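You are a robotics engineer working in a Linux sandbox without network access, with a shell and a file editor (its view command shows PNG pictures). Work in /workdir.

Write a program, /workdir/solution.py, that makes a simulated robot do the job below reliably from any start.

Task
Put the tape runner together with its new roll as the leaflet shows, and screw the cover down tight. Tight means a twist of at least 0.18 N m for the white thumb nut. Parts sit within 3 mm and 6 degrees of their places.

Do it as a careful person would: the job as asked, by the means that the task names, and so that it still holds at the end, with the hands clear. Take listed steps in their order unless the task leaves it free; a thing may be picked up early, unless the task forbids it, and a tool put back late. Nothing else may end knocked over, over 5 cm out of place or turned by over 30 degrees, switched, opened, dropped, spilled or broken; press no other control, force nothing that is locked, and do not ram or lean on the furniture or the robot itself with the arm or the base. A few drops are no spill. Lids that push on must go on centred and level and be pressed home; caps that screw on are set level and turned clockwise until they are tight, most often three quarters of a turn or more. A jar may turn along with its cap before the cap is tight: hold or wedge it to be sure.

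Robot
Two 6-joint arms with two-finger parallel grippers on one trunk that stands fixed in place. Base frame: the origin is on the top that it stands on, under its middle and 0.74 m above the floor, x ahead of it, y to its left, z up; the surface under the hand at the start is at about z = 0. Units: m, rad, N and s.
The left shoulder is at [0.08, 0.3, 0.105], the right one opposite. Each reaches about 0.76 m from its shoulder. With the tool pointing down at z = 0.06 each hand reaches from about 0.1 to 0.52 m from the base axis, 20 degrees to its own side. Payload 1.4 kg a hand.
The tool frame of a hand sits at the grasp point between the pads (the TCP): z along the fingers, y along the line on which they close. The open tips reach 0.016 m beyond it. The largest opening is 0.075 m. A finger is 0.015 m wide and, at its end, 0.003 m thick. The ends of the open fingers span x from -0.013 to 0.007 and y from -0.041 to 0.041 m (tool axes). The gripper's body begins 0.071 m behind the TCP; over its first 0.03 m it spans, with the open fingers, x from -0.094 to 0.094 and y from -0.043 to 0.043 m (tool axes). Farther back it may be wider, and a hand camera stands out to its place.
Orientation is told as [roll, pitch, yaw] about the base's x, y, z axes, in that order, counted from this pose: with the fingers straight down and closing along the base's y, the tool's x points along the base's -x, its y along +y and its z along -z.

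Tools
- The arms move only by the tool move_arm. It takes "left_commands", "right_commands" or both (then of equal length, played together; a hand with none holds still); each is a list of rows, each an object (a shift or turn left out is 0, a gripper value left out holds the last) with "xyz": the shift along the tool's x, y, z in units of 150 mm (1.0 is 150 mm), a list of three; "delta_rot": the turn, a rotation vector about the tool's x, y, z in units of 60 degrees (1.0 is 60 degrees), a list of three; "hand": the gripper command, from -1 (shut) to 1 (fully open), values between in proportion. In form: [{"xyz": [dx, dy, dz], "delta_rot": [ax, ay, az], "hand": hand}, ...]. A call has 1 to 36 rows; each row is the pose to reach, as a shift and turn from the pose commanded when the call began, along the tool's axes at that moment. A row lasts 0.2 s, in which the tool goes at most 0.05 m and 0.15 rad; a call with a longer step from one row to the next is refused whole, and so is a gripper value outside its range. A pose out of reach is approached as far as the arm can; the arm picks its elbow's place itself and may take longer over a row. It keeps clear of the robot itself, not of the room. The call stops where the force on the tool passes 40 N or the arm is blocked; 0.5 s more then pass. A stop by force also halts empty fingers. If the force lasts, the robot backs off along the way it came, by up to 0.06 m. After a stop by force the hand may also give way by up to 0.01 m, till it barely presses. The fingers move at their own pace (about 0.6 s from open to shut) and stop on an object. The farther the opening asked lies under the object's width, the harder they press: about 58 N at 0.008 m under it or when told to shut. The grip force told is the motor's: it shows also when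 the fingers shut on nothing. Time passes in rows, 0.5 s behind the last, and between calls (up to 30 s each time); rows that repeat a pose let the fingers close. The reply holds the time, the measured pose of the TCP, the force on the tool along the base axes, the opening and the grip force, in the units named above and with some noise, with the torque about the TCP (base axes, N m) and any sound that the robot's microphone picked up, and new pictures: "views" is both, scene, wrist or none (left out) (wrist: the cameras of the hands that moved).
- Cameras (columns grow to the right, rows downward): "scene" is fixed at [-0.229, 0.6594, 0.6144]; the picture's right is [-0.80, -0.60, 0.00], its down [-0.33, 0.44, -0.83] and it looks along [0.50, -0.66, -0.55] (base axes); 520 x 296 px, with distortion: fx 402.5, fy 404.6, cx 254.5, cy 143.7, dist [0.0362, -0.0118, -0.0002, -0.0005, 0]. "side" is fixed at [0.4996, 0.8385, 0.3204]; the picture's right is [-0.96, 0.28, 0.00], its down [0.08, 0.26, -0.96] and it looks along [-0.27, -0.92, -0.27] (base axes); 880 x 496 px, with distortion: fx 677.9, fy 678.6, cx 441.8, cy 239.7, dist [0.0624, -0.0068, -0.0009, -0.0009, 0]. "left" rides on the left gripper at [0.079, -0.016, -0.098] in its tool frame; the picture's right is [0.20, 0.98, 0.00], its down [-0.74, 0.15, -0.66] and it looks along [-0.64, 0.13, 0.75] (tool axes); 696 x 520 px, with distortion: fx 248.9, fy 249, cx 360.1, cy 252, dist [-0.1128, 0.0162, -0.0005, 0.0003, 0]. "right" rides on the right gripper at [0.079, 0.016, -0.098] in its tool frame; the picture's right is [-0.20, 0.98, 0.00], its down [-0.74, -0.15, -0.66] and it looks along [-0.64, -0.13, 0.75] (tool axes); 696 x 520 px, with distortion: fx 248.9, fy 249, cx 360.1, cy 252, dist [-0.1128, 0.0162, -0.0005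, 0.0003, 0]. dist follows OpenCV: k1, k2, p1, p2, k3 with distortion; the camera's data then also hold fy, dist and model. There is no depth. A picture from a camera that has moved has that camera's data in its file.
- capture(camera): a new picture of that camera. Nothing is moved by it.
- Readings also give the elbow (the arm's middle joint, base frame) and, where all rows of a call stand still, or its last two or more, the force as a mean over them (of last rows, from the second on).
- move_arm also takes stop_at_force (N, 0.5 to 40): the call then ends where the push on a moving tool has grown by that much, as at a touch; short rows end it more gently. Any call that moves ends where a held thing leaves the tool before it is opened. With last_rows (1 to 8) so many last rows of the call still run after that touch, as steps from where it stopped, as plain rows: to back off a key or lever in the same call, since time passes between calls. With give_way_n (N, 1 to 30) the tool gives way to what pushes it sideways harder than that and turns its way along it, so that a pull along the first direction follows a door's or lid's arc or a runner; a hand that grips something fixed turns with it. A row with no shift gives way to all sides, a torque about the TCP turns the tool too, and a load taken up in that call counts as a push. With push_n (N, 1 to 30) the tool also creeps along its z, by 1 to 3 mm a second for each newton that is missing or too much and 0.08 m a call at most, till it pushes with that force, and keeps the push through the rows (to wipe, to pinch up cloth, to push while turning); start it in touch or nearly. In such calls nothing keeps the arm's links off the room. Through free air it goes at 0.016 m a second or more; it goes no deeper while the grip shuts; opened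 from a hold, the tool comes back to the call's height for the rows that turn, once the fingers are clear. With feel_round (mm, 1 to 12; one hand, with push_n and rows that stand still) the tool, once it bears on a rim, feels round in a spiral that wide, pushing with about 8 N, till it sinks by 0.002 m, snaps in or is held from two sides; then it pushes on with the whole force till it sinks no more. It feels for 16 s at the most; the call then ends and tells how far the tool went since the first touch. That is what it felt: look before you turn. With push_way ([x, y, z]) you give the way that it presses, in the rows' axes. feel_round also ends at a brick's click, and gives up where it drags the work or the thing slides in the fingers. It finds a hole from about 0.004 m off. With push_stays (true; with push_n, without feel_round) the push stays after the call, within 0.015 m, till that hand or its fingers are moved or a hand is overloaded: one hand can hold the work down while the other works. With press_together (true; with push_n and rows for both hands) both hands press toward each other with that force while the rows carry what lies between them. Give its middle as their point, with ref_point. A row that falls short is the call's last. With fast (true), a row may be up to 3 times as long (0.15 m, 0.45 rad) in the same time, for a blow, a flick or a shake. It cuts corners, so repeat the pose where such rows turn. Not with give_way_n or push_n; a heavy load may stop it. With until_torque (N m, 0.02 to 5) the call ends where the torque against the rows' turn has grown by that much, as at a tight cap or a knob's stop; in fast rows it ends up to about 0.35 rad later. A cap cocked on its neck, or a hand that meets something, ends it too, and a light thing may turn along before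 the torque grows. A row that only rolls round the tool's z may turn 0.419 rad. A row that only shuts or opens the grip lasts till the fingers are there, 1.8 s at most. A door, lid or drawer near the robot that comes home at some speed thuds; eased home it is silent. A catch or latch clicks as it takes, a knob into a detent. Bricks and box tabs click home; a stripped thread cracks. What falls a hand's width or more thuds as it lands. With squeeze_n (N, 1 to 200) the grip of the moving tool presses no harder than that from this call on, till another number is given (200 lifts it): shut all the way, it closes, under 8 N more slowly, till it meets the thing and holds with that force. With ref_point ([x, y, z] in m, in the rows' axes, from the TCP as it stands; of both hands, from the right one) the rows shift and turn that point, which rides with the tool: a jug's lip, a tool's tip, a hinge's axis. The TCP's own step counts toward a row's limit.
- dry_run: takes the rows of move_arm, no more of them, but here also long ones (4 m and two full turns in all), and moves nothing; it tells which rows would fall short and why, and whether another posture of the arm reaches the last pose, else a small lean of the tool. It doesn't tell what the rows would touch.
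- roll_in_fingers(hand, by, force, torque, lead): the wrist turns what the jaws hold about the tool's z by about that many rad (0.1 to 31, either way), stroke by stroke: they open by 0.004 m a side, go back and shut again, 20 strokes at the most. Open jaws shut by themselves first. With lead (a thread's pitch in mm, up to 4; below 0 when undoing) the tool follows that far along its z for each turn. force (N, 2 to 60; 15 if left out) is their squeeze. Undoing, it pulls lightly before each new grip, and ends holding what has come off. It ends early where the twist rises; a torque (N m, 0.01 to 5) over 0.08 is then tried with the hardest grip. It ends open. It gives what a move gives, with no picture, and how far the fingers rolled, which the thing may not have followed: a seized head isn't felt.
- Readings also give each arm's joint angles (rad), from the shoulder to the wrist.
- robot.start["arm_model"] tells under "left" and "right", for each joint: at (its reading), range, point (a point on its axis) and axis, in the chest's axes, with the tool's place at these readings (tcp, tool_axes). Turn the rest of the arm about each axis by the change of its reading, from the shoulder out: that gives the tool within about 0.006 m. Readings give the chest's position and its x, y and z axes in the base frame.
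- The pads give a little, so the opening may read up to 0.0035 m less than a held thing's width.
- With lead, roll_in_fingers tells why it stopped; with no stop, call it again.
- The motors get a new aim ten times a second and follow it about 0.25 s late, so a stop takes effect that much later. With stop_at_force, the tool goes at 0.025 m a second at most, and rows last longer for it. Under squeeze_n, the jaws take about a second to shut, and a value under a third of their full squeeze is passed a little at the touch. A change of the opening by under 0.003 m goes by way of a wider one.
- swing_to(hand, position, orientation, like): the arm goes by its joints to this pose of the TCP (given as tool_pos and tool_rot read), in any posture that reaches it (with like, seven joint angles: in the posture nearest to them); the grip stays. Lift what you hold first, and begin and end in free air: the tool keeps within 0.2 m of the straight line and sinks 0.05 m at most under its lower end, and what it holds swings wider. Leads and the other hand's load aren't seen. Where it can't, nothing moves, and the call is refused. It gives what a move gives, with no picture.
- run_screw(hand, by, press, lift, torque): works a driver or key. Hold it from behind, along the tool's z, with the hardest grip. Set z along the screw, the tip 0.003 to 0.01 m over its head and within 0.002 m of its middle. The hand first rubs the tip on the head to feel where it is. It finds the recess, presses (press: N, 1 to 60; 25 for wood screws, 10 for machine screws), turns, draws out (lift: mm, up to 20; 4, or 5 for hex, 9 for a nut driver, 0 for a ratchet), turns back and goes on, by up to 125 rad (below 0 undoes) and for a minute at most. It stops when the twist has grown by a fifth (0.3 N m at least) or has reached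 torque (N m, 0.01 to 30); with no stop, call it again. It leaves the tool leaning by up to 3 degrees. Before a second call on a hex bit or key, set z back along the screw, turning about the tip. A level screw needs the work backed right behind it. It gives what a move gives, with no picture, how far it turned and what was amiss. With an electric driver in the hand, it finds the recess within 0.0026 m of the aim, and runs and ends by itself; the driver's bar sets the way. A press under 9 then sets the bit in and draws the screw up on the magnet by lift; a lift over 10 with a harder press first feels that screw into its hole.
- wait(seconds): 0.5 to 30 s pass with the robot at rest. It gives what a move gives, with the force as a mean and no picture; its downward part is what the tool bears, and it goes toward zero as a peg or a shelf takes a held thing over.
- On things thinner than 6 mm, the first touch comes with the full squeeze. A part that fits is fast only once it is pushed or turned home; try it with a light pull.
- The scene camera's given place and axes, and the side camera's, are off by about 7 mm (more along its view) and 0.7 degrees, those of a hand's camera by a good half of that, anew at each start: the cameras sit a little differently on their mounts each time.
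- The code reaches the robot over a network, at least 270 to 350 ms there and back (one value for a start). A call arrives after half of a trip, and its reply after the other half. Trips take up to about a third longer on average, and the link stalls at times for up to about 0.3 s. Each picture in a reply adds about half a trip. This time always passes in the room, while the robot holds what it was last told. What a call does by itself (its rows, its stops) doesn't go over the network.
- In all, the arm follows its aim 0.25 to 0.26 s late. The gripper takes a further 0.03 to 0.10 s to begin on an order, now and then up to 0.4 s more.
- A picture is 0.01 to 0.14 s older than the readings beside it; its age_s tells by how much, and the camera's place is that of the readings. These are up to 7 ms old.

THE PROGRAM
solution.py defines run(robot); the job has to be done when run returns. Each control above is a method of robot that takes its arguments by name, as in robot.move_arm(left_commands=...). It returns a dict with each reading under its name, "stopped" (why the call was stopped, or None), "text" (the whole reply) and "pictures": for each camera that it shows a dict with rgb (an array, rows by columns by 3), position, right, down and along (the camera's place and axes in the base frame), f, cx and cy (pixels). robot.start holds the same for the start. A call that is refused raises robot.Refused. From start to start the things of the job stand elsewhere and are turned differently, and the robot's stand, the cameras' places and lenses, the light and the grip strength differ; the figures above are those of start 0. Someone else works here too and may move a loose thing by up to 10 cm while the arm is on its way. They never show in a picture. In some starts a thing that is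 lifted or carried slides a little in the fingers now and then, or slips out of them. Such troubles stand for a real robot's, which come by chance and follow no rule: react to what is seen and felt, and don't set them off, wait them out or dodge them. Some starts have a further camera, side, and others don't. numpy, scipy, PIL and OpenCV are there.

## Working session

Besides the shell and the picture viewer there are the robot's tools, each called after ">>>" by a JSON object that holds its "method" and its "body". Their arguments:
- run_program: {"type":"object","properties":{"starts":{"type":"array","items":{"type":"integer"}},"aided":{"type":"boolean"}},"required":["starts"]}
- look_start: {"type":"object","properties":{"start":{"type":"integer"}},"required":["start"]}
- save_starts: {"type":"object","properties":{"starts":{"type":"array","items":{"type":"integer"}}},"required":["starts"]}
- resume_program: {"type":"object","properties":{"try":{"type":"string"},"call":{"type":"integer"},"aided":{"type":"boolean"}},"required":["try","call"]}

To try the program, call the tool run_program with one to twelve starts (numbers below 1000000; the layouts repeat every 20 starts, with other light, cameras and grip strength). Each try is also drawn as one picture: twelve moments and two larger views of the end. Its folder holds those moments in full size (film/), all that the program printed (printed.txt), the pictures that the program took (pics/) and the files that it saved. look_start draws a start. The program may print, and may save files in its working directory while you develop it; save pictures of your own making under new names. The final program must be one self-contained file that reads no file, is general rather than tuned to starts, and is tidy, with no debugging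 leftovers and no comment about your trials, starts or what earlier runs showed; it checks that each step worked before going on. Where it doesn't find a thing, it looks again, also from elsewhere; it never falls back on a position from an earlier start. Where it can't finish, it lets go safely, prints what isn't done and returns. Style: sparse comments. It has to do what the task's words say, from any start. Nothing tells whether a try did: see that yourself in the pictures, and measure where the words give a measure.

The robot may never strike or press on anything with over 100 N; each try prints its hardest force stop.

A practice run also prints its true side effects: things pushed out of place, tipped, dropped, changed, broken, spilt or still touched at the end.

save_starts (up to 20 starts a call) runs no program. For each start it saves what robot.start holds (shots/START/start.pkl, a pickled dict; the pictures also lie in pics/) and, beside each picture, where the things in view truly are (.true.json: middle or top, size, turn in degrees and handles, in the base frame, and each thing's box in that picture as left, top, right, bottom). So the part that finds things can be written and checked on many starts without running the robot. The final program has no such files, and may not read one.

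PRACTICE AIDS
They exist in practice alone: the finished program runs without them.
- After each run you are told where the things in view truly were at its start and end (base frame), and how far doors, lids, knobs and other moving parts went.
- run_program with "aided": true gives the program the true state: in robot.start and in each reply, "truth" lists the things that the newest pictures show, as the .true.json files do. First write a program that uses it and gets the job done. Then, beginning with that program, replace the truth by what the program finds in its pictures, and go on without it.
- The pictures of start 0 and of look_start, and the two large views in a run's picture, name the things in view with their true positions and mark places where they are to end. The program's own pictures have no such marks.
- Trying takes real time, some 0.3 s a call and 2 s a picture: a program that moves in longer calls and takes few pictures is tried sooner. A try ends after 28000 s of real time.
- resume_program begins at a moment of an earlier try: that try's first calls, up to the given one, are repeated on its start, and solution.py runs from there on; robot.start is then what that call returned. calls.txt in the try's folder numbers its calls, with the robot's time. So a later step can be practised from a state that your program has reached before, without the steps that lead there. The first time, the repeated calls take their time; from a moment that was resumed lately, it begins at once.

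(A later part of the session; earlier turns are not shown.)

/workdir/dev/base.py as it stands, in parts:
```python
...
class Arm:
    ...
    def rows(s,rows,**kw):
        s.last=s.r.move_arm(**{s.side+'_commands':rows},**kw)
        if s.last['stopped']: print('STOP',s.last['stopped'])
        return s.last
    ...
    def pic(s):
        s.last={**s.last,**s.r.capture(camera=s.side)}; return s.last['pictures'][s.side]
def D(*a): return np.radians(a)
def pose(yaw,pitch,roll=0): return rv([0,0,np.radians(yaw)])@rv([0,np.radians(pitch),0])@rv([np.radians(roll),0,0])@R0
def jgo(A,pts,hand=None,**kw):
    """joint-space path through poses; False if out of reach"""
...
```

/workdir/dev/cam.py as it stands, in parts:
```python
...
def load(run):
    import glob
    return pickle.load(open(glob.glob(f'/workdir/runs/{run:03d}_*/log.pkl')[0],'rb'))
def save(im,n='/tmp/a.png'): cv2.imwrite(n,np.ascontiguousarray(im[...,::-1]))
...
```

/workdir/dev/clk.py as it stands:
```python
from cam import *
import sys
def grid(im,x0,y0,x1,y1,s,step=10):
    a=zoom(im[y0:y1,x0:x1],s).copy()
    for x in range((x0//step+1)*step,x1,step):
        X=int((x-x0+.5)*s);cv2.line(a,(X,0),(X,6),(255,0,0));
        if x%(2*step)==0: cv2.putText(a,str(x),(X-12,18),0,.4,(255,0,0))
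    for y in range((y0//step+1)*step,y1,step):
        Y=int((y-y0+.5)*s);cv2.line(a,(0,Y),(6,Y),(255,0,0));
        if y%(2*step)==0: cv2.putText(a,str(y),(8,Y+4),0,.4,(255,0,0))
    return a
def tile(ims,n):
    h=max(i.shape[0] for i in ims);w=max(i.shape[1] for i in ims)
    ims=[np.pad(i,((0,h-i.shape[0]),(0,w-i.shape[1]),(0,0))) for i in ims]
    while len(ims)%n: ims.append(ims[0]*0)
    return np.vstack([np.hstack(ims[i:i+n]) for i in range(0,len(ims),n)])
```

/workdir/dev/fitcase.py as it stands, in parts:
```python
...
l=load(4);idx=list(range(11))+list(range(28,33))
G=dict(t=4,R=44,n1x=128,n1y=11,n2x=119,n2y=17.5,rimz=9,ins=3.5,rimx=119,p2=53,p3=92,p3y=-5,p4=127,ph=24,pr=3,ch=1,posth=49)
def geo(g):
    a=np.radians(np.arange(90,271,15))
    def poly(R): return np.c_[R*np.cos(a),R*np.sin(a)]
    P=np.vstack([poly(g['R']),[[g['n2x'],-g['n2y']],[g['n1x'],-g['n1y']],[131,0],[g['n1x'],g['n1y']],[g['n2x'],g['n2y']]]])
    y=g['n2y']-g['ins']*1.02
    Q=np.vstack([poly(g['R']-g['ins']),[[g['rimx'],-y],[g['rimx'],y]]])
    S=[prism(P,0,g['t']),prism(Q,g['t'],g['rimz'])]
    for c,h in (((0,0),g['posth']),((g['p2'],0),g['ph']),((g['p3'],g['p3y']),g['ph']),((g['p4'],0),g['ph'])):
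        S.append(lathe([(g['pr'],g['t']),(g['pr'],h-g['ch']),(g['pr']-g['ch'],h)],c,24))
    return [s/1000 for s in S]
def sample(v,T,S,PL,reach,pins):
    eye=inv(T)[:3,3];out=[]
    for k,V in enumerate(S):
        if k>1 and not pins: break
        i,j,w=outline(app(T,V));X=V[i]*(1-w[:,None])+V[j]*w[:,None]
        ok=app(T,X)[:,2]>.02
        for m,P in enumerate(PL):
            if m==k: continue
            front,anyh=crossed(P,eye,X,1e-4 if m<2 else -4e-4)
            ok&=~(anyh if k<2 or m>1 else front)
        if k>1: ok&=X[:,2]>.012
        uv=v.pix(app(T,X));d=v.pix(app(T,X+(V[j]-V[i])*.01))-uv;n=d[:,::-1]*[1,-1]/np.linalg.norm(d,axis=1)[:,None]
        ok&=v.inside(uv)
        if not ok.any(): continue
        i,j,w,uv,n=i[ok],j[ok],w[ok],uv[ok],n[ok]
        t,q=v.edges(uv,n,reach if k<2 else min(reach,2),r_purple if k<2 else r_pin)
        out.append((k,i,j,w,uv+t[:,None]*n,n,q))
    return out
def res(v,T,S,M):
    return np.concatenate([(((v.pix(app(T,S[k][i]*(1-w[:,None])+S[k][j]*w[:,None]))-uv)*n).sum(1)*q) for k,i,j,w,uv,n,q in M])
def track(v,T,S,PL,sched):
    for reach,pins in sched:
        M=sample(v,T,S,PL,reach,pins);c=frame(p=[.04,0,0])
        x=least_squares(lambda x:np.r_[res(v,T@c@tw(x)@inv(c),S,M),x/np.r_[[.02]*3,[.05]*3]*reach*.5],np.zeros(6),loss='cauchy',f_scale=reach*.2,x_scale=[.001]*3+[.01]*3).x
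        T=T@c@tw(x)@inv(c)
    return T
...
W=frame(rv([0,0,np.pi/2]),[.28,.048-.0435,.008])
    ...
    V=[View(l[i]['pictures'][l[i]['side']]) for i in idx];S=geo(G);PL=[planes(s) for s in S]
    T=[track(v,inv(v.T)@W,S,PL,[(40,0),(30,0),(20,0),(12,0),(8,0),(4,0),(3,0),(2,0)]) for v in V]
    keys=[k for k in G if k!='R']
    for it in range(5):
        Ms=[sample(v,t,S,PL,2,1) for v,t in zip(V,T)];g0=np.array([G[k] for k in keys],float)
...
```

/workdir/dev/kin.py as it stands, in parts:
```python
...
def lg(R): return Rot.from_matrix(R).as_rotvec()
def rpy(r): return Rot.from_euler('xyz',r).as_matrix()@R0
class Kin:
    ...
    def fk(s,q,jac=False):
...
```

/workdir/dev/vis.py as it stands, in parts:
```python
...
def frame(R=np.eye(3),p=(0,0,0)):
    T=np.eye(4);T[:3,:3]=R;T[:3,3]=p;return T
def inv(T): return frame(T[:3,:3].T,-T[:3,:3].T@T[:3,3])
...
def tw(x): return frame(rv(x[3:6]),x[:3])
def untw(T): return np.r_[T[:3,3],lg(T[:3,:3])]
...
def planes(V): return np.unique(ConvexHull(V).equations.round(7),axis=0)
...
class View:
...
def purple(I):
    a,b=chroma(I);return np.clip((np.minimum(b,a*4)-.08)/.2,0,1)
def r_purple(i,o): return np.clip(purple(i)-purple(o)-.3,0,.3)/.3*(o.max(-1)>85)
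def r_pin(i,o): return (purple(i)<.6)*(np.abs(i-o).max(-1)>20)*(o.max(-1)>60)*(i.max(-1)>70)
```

View /tmp/a.png

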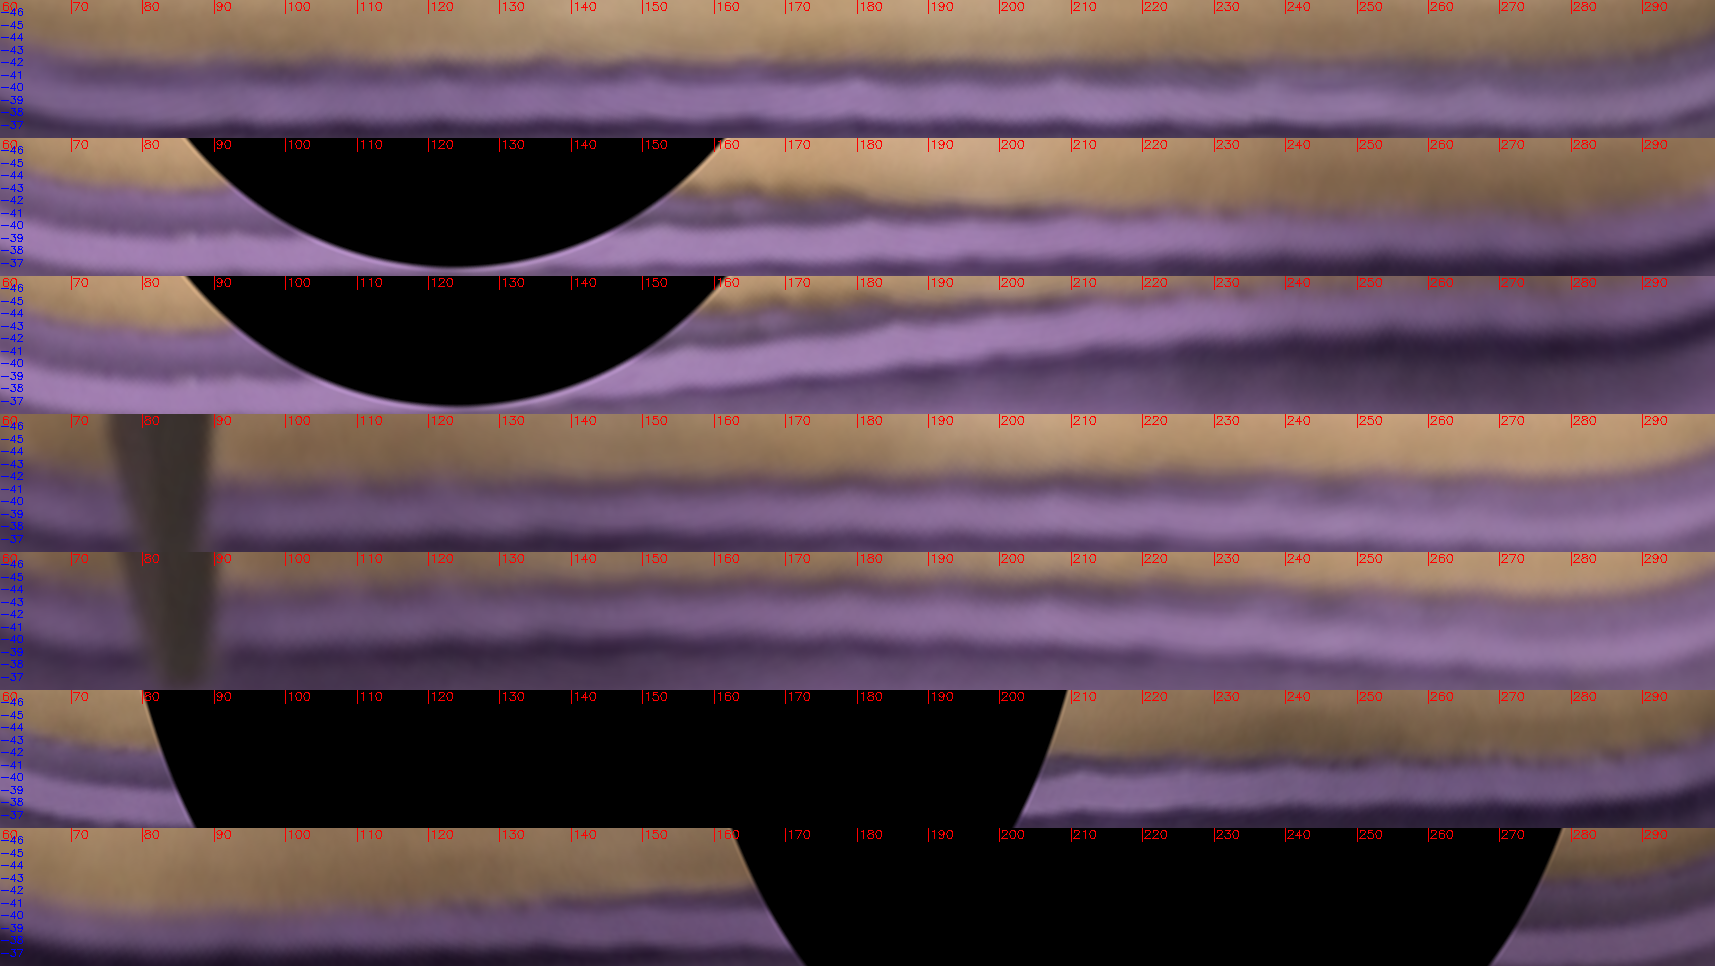

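```bash
cd /workdir/dev; export OMP_NUM_THREADS=1; python3 - <<'E'
s=open('fitcase.py').read()
s=s.replace("G=dict(t=4,R=44,n1x=128,n1y=11,n2x=119,n2y=17.5,rimz=9,ins=3.5,rimx=119,p2=53,p3=92,p3y=-5,p4=127,ph=24,pr=3,ch=1,posth=49)",
"G=dict(t=4,R=44,tip=131,n1x=127.8,n1y=11.1,n2x=118.3,n2y=17.8,rimz=9,ins=3.4,rimx=118,rimy=14.3,p2=50,p3=90,p3y=-5,p4=125,ph=25.5,ph2=25.5,ph3=25.5,pr=3,ch=1.2,posth=49,a0=78)")
s=s.replace("a=np.radians(np.arange(90,271,15))","a=np.radians(np.linspace(g['a0'],360-g['a0'],15))").replace("[131,0]","[g['tip'],0]").replace("y=g['n2y']-g['ins']*1.02","y=g['rimy']")
s=s.replace("((g['p2'],0),g['ph']),((g['p3'],g['p3y']),g['ph'])","((g['p2'],0),g['ph2']),((g['p3'],g['p3y']),g['ph3'])")
s=s.replace("reach if k<2 else min(reach,2)","reach").replace("(8,0),(4,0),(3,0),(2,0)]","(8,0),(12,1),(12,1),(8,1),(8,1),(4,1),(3,1),(2,1)]").replace("range(5):","range(6):")
s=s.replace("def r_x","def r_x")
open('fitcase.py','w').write(s)
s=open('vis.py').read()
s=s.replace("def r_pin(i,o): return (purple(i)<.6)*(np.abs(i-o).max(-1)>20)*(o.max(-1)>60)*(i.max(-1)>70)","def r_pin(i,o): return np.clip(purple(o)-purple(i)-.2,0,.3)/.3*(i.max(-1)>70)")
open('vis.py','w').write(s)
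E
time python3 fitcase.py | tail -18
```

```text
{'t': 3.93, 'R': 44.0, 'tip': 131.06, 'n1x': 128.21, 'n1y': 11.0, 'n2x': 119.62, 'n2y': 17.38, 'rimz': 9.23, 'ins': 3.23, 'rimx': 118.27, 'rimy': 14.29, 'p2': 50.66, 'p3': 90.34, 'p3y': -5.17, 'p4': 126.37, 'ph': 25.92, 'ph2': 26.2, 'ph3': 25.97, 'pr': 3.04, 'ch': 1.17, 'posth': 47.42, 'a0': 76.93} 0.06826702750901166
{'t': 3.93, 'R': 44.0, 'tip': 131.07, 'n1x': 128.2, 'n1y': 11.01, 'n2x': 119.61, 'n2y': 17.38, 'rimz': 9.24, 'ins': 3.22, 'rimx': 118.27, 'rimy': 14.28, 'p2': 50.66, 'p3': 90.34, 'p3y': -5.17, 'p4': 126.32, 'ph': 25.96, 'ph2': 26.27, 'ph3': 26.02, 'pr': 3.04, 'ch': 1.21, 'posth': 47.51, 'a0': 76.91} 0.06843539556176326
0 left [ 0.9  5.  -5.3] [ 0.79  0.16 -0.72] [0.843, 0.529, 0.0, 1.318, 1.292, 1.567, 0.054]
1 left [ 1.8  5.7 -6.4] [ 1.17 -0.05 -0.52] [0.852, 0.209, 0.0, 1.77, 0.82, 1.593, 0.061]
2 left [ 3.2  6.2 -9. ] [ 1.18 -0.42 -0.84] [0.866, -0.096, 0.0, 2.192, 0.347, 1.627, 0.065]
3 left [ 0.6  6.  -7.4] [ 1.49  0.5  -0.74] [0.869, 0.134, 0.0, 1.866, 0.778, 1.965, 0.791]
4 left [-1.8  1.7 -6.7] [ 1.1   0.81 -0.5 ] [0.705, 0.248, 0.0, 1.696, 1.189, 1.747, 1.487]
5 left [-2.2 -3.3 -4.9] [ 1.13  0.48 -0.71] [0.49, 0.204, 0.0, 1.874, 1.068, 1.223, 1.539]
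6 left [ 2.8  4.9 -7.4] [ 0.28  0.06 -0.5 ] [0.794, 0.072, 0.0, 1.937, 0.744, 1.211, -0.693]
7 left [ 3.4  2.8 -7.2] [ 0.63  0.35 -0.21] [0.92, 0.241, 0.0, 1.695, 1.189, 1.218, -1.518]
8 left [ 4.6  4.4 -7.1] [ 0.56 -0.11 -0.42] [1.194, 0.365, 0.0, 1.667, 1.218, 1.897, -1.244]
9 left [ 1.8  2.2 -7.5] [-0.01  0.21 -0.35] [0.485, -0.209, 0.0, 2.405, 0.26, 0.712, -0.768]
10 left [ 5.1  7.  -9.9] [ 1.82 -0.39 -0.96] [0.979, -0.251, 0.0, 2.512, -0.108, 1.951, 0.248]
28 right [ 6.4 -7.7  5. ] [-2.6  -0.33  1.73] [0.988, 0.73, 0.0, 0.995, 1.255, 1.607, 0.194]
29 right [ 7.5 -8.1  4.7] [-2.5  -0.57  1.39] [0.967, 0.335, 0.0, 1.62, 0.742, 1.29, -0.531]
30 right [10.4 -1.8  5.7] [-2.59 -0.17  1.75] [1.061, 0.55, 0.0, 1.267, 1.258, 1.23, -1.372]
31 right [6.4 4.7 7.1] [-2.91 -0.27  1.61] [1.292, 0.641, 0.0, 1.237, 1.342, 1.901, -1.323]
32 right [ -1.9 -11.8  -1.9] [-3.65 -1.22  1.31] [1.175, 0.316, 0.0, 1.744, 0.649, 2.36, 0.99]
real	1m0.156s
user	0m59.252s
sys	0m0.550s
```

View /tmp/a.png

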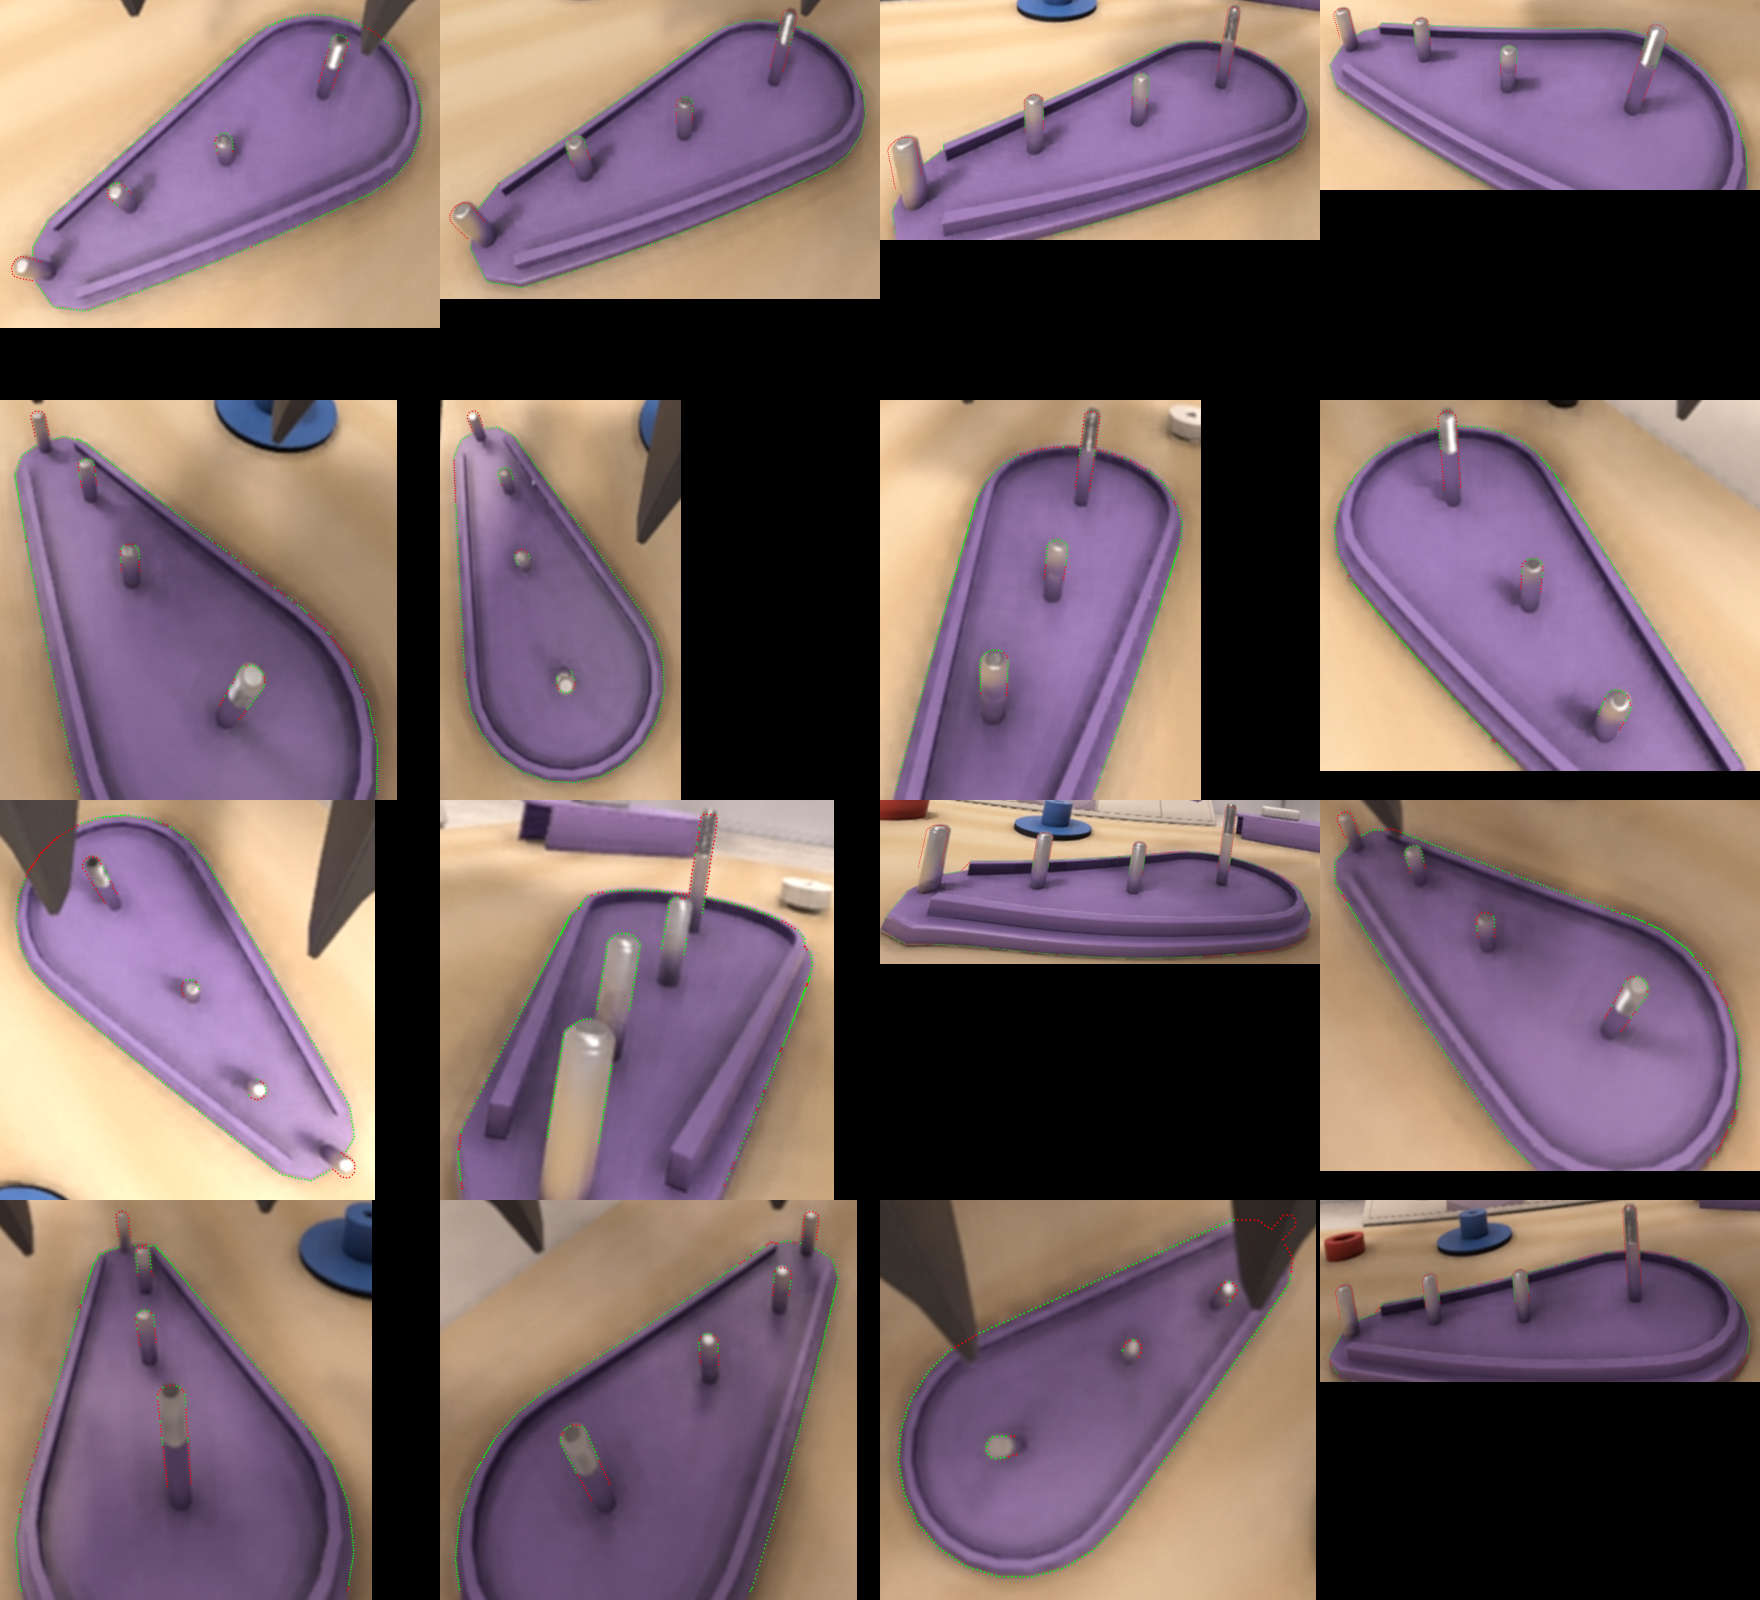

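```bash
cd /workdir/dev; export OMP_NUM_THREADS=1; cat > fitcase2.py <<'E'
from fitcase import *
import fitcase
fitcase.r_pin=lambda i,o:(purple(i)<=purple(o)+.1)*1.
G,T=pickle.load(open('case.pkl','rb'));G.update(p4=125,posth=49,p2=50,p3=90)
V=[View(l[i]['pictures'][l[i]['side']]) for i in idx];S=geo(G);PL=[planes(s) for s in S]
keys=[k for k in G if k!='R']
for it in range(6):
    Ms=[sample(v,t,S,PL,3 if it<2 else 1.5,1) for v,t in zip(V,T)];g0=np.array([G[k] for k in keys],float)
    def f(x):
        S=geo({**G,**dict(zip(keys,g0+x[:len(keys)]))})
        return np.concatenate([res(v,t@tw(x[len(keys)+6*n:][:6]/1000),S,M) for n,(v,t,M) in enumerate(zip(V,T,Ms))]+[x[:len(keys)]*.3])
    r=least_squares(f,np.zeros(len(keys)+6*len(V)),loss='cauchy',f_scale=.3,max_nfev=8);x=r.x
    G.update(zip(keys,g0+x[:len(keys)]));T=[t@tw(x[len(keys)+6*n:][:6]/1000) for n,t in enumerate(T)];S=geo(G);PL=[planes(s) for s in S]
print({k:round(float(v),2) for k,v in G.items()},np.median(np.abs(r.fun[r.fun!=0])))
pickle.dump((G,T),open('case2.pkl','wb'))
for i in range(11,28):
    v=View(l[i]['pictures']['left'])
    t=track(v,inv(v.T)@W,S,PL,[(20,0),(12,0),(8,0),(4,1),(3,1),(2,1),(1.5,1),(1.5,1)])
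    true=W@inv(t);c=frame(p=v.T[:3,:3].T@(np.array(l[i]['left_tool_pos'])-v.T[:3,3]))
    print(i,(((true@c)[:3,3]-(v.T@c)[:3,3])*1000).round(2),np.degrees(lg(true[:3,:3]@v.T[:3,:3].T)).round(2),l[i]['left_tool_pos'])
E
python3 fitcase2.py
cat > fitarm.py <<'E'
from fitcase import *
from kin import Kin,rpy
G,T=pickle.load(open('case2.pkl','rb'))
d=pickle.load(open('../shots/0/start.pkl','rb'))
for side in ('left','right'):
    k=Kin(d['arm_model'][side],np.array(d['chest position']));D=[]
    for i,t in zip(idx,T):
        o=l[i]
        if o['side']!=side: continue
        v=View(o['pictures'][side]);H=frame(rpy(o[side+'_tool_rot']),o[side+'_tool_pos']);q=np.array(o[side+'_joint angles'])
        p,R=k.fk(q);print(i,'fk-read',(untw(inv(H)@frame(R,p))*1000).round(1),'cam in tool',(untw(inv(H)@v.T)*1000).round(1))
        D.append((q,H,inv(H)@v.T,W@inv(t)))
    def f(x):
        r=[]
        for q,H,C,true in D:
            dq=np.zeros(7);dq[k.js]=x[:6];p,R=k.fk(q);p2,R2=k.fk(q+dq)
            M=tw(x[12:18])@H@inv(frame(R,p))@frame(R2,p2)@C@tw(x[6:12])
            r.append(untw(inv(M@inv(C))@true@inv(C))/np.r_[[.0003]*3,[.002]*3])
        return np.r_[np.concatenate(r),x[:6]/.05,x[6:9]/.003,x[9:12]/.005,x[12:15]/.01,x[15:]/.01]
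    r=least_squares(f,np.zeros(18));x=r.x
    print(side,'dq',np.degrees(x[:6]).round(2),'mount',(x[6:9]*1000).round(1),np.degrees(x[9:12]).round(2),'base',(x[12:15]*1000).round(1),np.degrees(x[15:]).round(2))
    print((r.fun[:-18].reshape(-1,6)*np.r_[[.3]*3,[.115]*3]).round(2))
E
python3 fitarm.py
```

```text
{'t': 3.77, 'R': 44.0, 'tip': 131.21, 'n1x': 128.33, 'n1y': 11.05, 'n2x': 119.7, 'n2y': 17.44, 'rimz': 8.98, 'ins': 3.18, 'rimx': 118.4, 'rimy': 14.44, 'p2': 50.69, 'p3': 90.37, 'p3y': -5.07, 'p4': 125.49, 'ph': 26.41, 'ph2': 26.52, 'ph3': 26.5, 'pr': 2.98, 'ch': 1.28, 'posth': 48.53, 'a0': 76.93} 0.07242782260774772
11 [-0.3   4.98 -5.57] [ 1.04  0.27 -0.55] [0.2735, 0.07, 0.0854]
12 [-0.91  4.57 -5.65] [ 1.23  0.35 -0.5 ] [0.2734, 0.0716, 0.0841]
13 [-0.88  4.92 -5.61] [ 1.05  0.26 -0.57] [0.2735, 0.0727, 0.0842]
14 [-0.86  5.14 -5.82] [ 1.04  0.24 -0.6 ] [0.2735, 0.0743, 0.0844]
15 [-0.62  5.16 -5.71] [ 1.07  0.4  -0.57] [0.2737, 0.0746, 0.0841]
16 [-0.44  5.42 -5.69] [ 1.05  0.27 -0.47] [0.2737, 0.0741, 0.0844]
17 [ 0.23  5.55 -5.53] [ 1.01  0.32 -0.36] [0.2737, 0.0729, 0.0849]
18 [ 0.6   6.24 -5.6 ] [ 0.9   0.21 -0.3 ] [0.2739, 0.0717, 0.0854]
19 [ 0.57  6.15 -5.7 ] [ 0.91  0.17 -0.3 ] [0.274, 0.0717, 0.0854]
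20 [ 0.75  6.15 -5.57] [ 0.96  0.19 -0.29] [0.2737, 0.0702, 0.0856]
21 [ 0.83  6.34 -5.77] [ 0.88  0.23 -0.36] [0.2741, 0.069, 0.0855]
22 [ 0.94  6.3  -5.65] [ 0.94  0.35 -0.35] [0.2741, 0.0689, 0.0856]
23 [ 0.37  5.74 -5.61] [ 1.02  0.24 -0.38] [0.274, 0.0698, 0.0851]
24 [ 0.2   5.79 -5.73] [ 0.96  0.14 -0.41] [0.274, 0.0697, 0.0851]
25 [ 0.24  5.62 -6.04] [ 0.96  0.33 -0.49] [0.2735, 0.0705, 0.0847]
26 [ 0.14  5.6  -5.98] [ 0.94  0.22 -0.48] [0.2736, 0.0704, 0.0848]
27 [-0.21  5.1  -5.85] [ 1.01  0.25 -0.57] [0.2738, 0.0714, 0.0852]
0 fk-read [ 0.  -0.2  0.2 -0.1 -0.3  2.2] cam in tool [  78.7  -16.4  -98.2 -599.8 -488.  1304. ]
1 fk-read [ 0.  -0.2  0.  -0.3 -1.2  0.4] cam in tool [  78.6  -16.4  -98.  -600.  -488.3 1302.9]
2 fk-read [ 0.1  0.1  0.3 -2.  -0.4 -0.5] cam in tool [  78.5  -16.8  -98.3 -600.7 -487.4 1302.2]
3 fk-read [ 0.4 -0.1  0.4  0.3  1.3 -0.3] cam in tool [  78.6  -16.6  -98.1 -598.4 -487.4 1302.9]
4 fk-read [-0.   0.   0.  -1.3  1.7 -0. ] cam in tool [  78.6  -16.3  -98.2 -599.8 -485.1 1304. ]
5 fk-read [ 0.1 -0.   0.4 -0.4 -0.2  0.6] cam in tool [  79.   -16.3  -98.  -599.2 -488.3 1303.5]
6 fk-read [ 0.4  0.3  0.3  0.5  0.8 -0.8] cam in tool [  78.5  -16.   -98.1 -599.5 -489.  1302.4]
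7 fk-read [ 0.   0.  -0.1 -0.6  0.8 -1.1] cam in tool [  78.2  -16.4  -98.4 -600.9 -487.4 1303.3]
8 fk-read [-0.2 -0.1  0.6  0.3 -0.9  0.1] cam in tool [  78.8  -16.4  -97.7 -600.8 -488.6 1302.2]
9 fk-read [ 0.  -0.2  0.1  0.8 -0.1 -0.5] cam in tool [  78.   -16.4  -97.8 -600.1 -488.4 1302.9]
10 fk-read [ 0.8  0.3  0.2 -0.7  2.2  0.8] cam in tool [  78.2  -16.6  -97.8 -599.1 -487.  1302.4]
left dq [ 0.21 -0.24  1.09  0.07 -0.96 -0.13] mount [ 1.1 -3.7  1. ] [-0.24  0.41  0.35] base [ 8.3  4.1 -4.8] [ 0.84 -0.75 -0.14]
[[-0.09 -0.71  0.27  0.3  -0.09  0.2 ]
 [-0.16  0.67 -0.26  0.05  0.12 -0.14]
 [-0.01  0.62  0.23 -0.03 -0.11  0.07]
 [-0.19  0.33 -0.24  0.09  0.19  0.18]
 [ 0.06 -0.   -0.11 -0.01  0.21  0.11]
 [ 1.12 -0.58  0.67  0.04 -0.59  0.07]
 [ 0.38 -0.08 -0.52  0.06 -0.14 -0.13]
 [ 0.1  -0.   -0.18  0.13  0.22 -0.09]
 [-1.08 -0.26  0.1  -0.5   0.09 -0.29]
 [-0.   -0.46 -0.73 -0.18 -0.13 -0.28]
 [-0.1   0.47  0.79 -0.04  0.2   0.31]]
28 fk-read [0.5 0.3 0.6 0.3 2.6 1.5] cam in tool [  78.3   16.2  -97.8 -512.4 -631.8 1690.4]
29 fk-read [ 0.7  0.3  0.6  0.   3.3 -0.5] cam in tool [  78.6   16.2  -98.  -513.7 -630.6 1690.2]
30 fk-read [ 0.2  0.2  0.7 -1.2 -1.  -1.3] cam in tool [  78.9   16.4  -98.  -516.1 -631.2 1690.1]
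31 fk-read [-0.3 -0.6  0.2  1.6  0.1 -0.6] cam in tool [  78.6   16.   -97.6 -515.8 -631.1 1688.8]
32 fk-read [0.3 0.  0.4 1.5 1.1 1.3] cam in tool [  78.4   16.5  -97.7 -512.6 -632.5 1689. ]
right dq [ 0.42  0.58  0.89  0.53  1.25 -1.29] mount [-1.9  3.5 -4.8] [-0.15  0.18  0.18] base [ 7.5 -2.2  4.1] [-0.38 -0.21  0.16]
[[-0.23 -1.01  0.01 -0.22  0.12 -0.08]
 [-0.32  0.91  0.43  0.02  0.11 -0.15]
 [ 0.38  0.29 -0.08 -0.09  0.08  0.11]
 [ 0.19 -0.44  0.28  0.23 -0.2   0.32]
 [-0.    0.24 -0.69  0.01 -0.14 -0.2 ]]
```

```bash
cd /workdir/dev
cat > x3.py <<'E'
def run(robot):
    L=Arm(robot,'left');Rr=Arm(robot,'right');log=[]
    def shot(A,tag):
        A.pic();log.append(dict(A.last,tag=tag,side=A.side));print(len(log)-1,tag,A.side,A.last[A.side+'_grip_width'],A.last[A.side+'_gripper_force'])
    for A,y,yaw in ((L,.42,60),(Rr,-.40,-60)):
        jgo(A,[([.25,y,.08],pose(yaw,0))])
        for h in (1,.3,-.4,-1):
            A.rows([dict(hand=h)]*4);shot(A,'fingers')
        A.rows([dict(hand=1)]*4)
    pickle.dump(log,open('log.pkl','wb'))
E
cat base.py x3.py > ../solution.py
```

```text
(no output)
```

>>> {"method": "run_program", "body": {"starts": [1,10,18,9]}}

```text
start 1: the program ran to its end; ended at 32 s after 20 calls; force stops 0; side effects: none; picture: runs/005_start1/film.png
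truly, at the start (base frame, m): tape runner case middle [0.212, -0.035, 0.031], turned -84.0 degrees; large drive wheel middle [0.244, 0.287, 0.021], turned -77.0 degrees; small drive wheel middle [0.337, 0.302, 0.021], turned 70.0 degrees; new tape roll middle [0.485, 0.158, 0.016], turned 4.0 degrees; red winding spool middle [0.458, 0.324, 0.016], turned 146.0 degrees; black nose roller middle [0.382, 0.171, 0.018], turned -33.0 degrees; green guide roller middle [0.456, 0.109, 0.018], turned -79.0 degrees; tape runner cover middle [0.445, -0.021, 0.031], turned -90.0 degrees; white thumb nut middle [0.164, -0.171, 0.007], turned 165.0 degrees; runner project board middle [0.37, 0.09, 0.004], turned -90.0 degrees; leaflet middle [0.633, 0.11, 0.133], turned -91.0 degrees
truly, at the end (base frame, m): tape runner case middle [0.212, -0.035, 0.031], turned -84.0 degrees; large drive wheel middle [0.244, 0.287, 0.021], turned -77.0 degrees; small drive wheel middle [0.337, 0.302, 0.021], turned 70.0 degrees; new tape roll middle [0.485, 0.158, 0.016], turned 4.0 degrees; red winding spool middle [0.458, 0.324, 0.016], turned 146.0 degrees; black nose roller middle [0.382, 0.171, 0.018], turned -33.0 degrees; green guide roller middle [0.456, 0.109, 0.018], turned -79.0 degrees; tape runner cover middle [0.445, -0.021, 0.031], turned -90.0 degrees; white thumb nut middle [0.164, -0.171, 0.007], turned 165.0 degrees; runner project board middle [0.37, 0.09, 0.004], turned -90.0 degrees
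0 fingers left 0.0751 0.1
1 fingers left 0.0493 0.1
2 fingers left 0.0232 0.1
3 fingers left 0.0 39.8
4 fingers right 0.0752 0.2
5 fingers right 0.0492 0.0
6 fingers right 0.0227 0.1
7 fingers right 0.0001 39.9

start 10: the program ran to its end; ended at 31 s after 20 calls; force stops 0; side effects: none; picture: runs/005_start10/film.png
truly, at the start (base frame, m): tape runner case middle [0.236, 0.106, 0.033], turned -110.0 degrees; large drive wheel middle [0.36, 0.194, 0.021], turned -94.0 degrees; small drive wheel middle [0.247, 0.305, 0.021], turned 7.0 degrees; new tape roll middle [0.421, 0.317, 0.016], turned 166.0 degrees; red winding spool middle [0.462, 0.19, 0.016], turned -79.0 degrees; black nose roller middle [0.3, -0.208, 0.018], turned -72.0 degrees; green guide roller middle [0.474, -0.256, 0.01], turned 103.0 degrees; tape runner cover middle [0.419, -0.082, 0.031], turned 171.0 degrees; white thumb nut middle [0.269, -0.067, 0.015], turned -105.0 degrees; runner project board middle [0.37, 0.09, 0.004], turned -90.0 degrees; leaflet middle [0.641, 0.048, 0.133], turned -89.0 degrees
truly, at the end (base frame, m): tape runner case middle [0.236, 0.106, 0.033], turned -110.0 degrees; large drive wheel middle [0.36, 0.194, 0.021], turned -94.0 degrees; small drive wheel middle [0.247, 0.305, 0.021], turned 7.0 degrees; new tape roll middle [0.421, 0.317, 0.016], turned 166.0 degrees; red winding spool middle [0.462, 0.19, 0.016], turned -79.0 degrees; black nose roller middle [0.3, -0.208, 0.018], turned -72.0 degrees; green guide roller middle [0.474, -0.256, 0.01], turned 103.0 degrees; tape runner cover middle [0.419, -0.082, 0.031], turned 171.0 degrees; white thumb nut middle [0.269, -0.067, 0.015], turned -105.0 degrees; runner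 project board middle [0.37, 0.09, 0.004], turned -90.0 degrees
0 fingers left 0.075 0.2
1 fingers left 0.0488 0.2
2 fingers left 0.0231 0.0
3 fingers left 0.0004 42.9
4 fingers right 0.0749 0.0
5 fingers right 0.049 0.0
6 fingers right 0.023 0.1
7 fingers right 0.0001 43.0

start 18: the program ran to its end; ended at 31 s after 20 calls; force stops 0; side effects: none; picture: runs/005_start18/film.png
truly, at the start (base frame, m): tape runner case middle [0.33, -0.002, 0.033], turned -90.0 degrees; large drive wheel middle [0.347, 0.329, 0.013], turned -63.0 degrees; small drive wheel middle [0.248, -0.106, 0.021], turned 167.0 degrees; new tape roll middle [0.47, 0.228, 0.016], turned 159.0 degrees; red winding spool middle [0.461, 0.144, 0.016], turned -10.0 degrees; black nose roller middle [0.202, 0.028, 0.01], turned 124.0 degrees; green guide roller middle [0.226, -0.052, 0.018], turned -8.0 degrees; tape runner cover middle [0.445, -0.121, 0.031], turned -90.0 degrees; white thumb nut middle [0.426, -0.255, 0.015], turned -138.0 degrees; runner project board middle [0.37, -0.01, 0.004], turned -90.0 degrees; leaflet middle [0.635, -0.01, 0.133], turned -90.0 degrees
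truly, at the end (base frame, m): tape runner case middle [0.33, -0.002, 0.033], turned -90.0 degrees; large drive wheel middle [0.347, 0.329, 0.013], turned -63.0 degrees; small drive wheel middle [0.248, -0.106, 0.021], turned 167.0 degrees; new tape roll middle [0.47, 0.228, 0.016], turned 159.0 degrees; red winding spool middle [0.461, 0.144, 0.016], turned -10.0 degrees; black nose roller middle [0.202, 0.028, 0.01], turned 124.0 degrees; green guide roller middle [0.226, -0.052, 0.018], turned -8.0 degrees; tape runner cover middle [0.445, -0.121, 0.031], turned -90.0 degrees; white thumb nut middle [0.426, -0.255, 0.015], turned -138.0 degrees; yellow gift box middle [0.37, 0.768, 0.035], turned -81.0 degrees; runner project board middle [0.37, -0.01, 0.004], turned -90.0 degrees; purple gift box middle [0.505, 0.768, 0.035], turned -81.0 degrees
0 fingers left 0.075 0.0
1 fingers left 0.0489 0.1
2 fingers left 0.0228 0.2
3 fingers left 0.0002 39.2
4 fingers right 0.0752 0.0
5 fingers right 0.0488 0.1
6 fingers right 0.0229 0.0
7 fingers right 0.0001 39.1

start 9: the program ran to its end; ended at 31 s after 20 calls; force stops 0; side effects: none; picture: runs/005_start9/film.png
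truly, at the start (base frame, m): tape runner case middle [0.225, 0.055, 0.033], turned 15.0 degrees; large drive wheel middle [0.434, 0.206, 0.021], turned 4.0 degrees; small drive wheel middle [0.357, 0.191, 0.021], turned 5.0 degrees; new tape roll middle [0.242, 0.289, 0.016], turned 24.0 degrees; red winding spool middle [0.33, 0.245, 0.016], turned -132.0 degrees; black nose roller middle [0.271, 0.172, 0.018], turned 39.0 degrees; green guide roller middle [0.427, -0.113, 0.018], turned -13.0 degrees; tape runner cover middle [0.439, 0.014, 0.031], turned 75.0 degrees; white thumb nut middle [0.223, -0.218, 0.012], turned 7.0 degrees; runner project board middle [0.363, 0.088, 0.004], turned -88.0 degrees; leaflet middle [0.632, 0.108, 0.133], turned -90.0 degrees
truly, at the end (base frame, m): tape runner case middle [0.225, 0.055, 0.033], turned 15.0 degrees; large drive wheel middle [0.434, 0.206, 0.021], turned 4.0 degrees; small drive wheel middle [0.357, 0.191, 0.021], turned 5.0 degrees; new tape roll middle [0.242, 0.289, 0.016], turned 24.0 degrees; red winding spool middle [0.33, 0.245, 0.016], turned -132.0 degrees; black nose roller middle [0.271, 0.172, 0.018], turned 39.0 degrees; green guide roller middle [0.427, -0.113, 0.018], turned -13.0 degrees; tape runner cover middle [0.439, 0.014, 0.031], turned 75.0 degrees; white thumb nut middle [0.223, -0.218, 0.012], turned 7.0 degrees; runner project board middle [0.363, 0.088, 0.004], turned -88.0 degrees
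0 fingers left 0.0751 0.0
1 fingers left 0.049 0.2
2 fingers left 0.0231 0.0
3 fingers left 0.0001 44.5
4 fingers right 0.0749 0.0
5 fingers right 0.0488 0.1
6 fingers right 0.0229 0.0
7 fingers right 0.0002 44.9
```

```bash
cd /workdir/dev; ls ../runs; python3 -c "
from clk import *
l=load(5)
save(tile([grid(l[i]['pictures'][l[i]['side']]['rgb'],130,180,580,440,2) for i in (0,1,3,4)],2))
"
```

```text
002_start0
003_start0
004_start0
005_start1
005_start10
005_start18
005_start9
```

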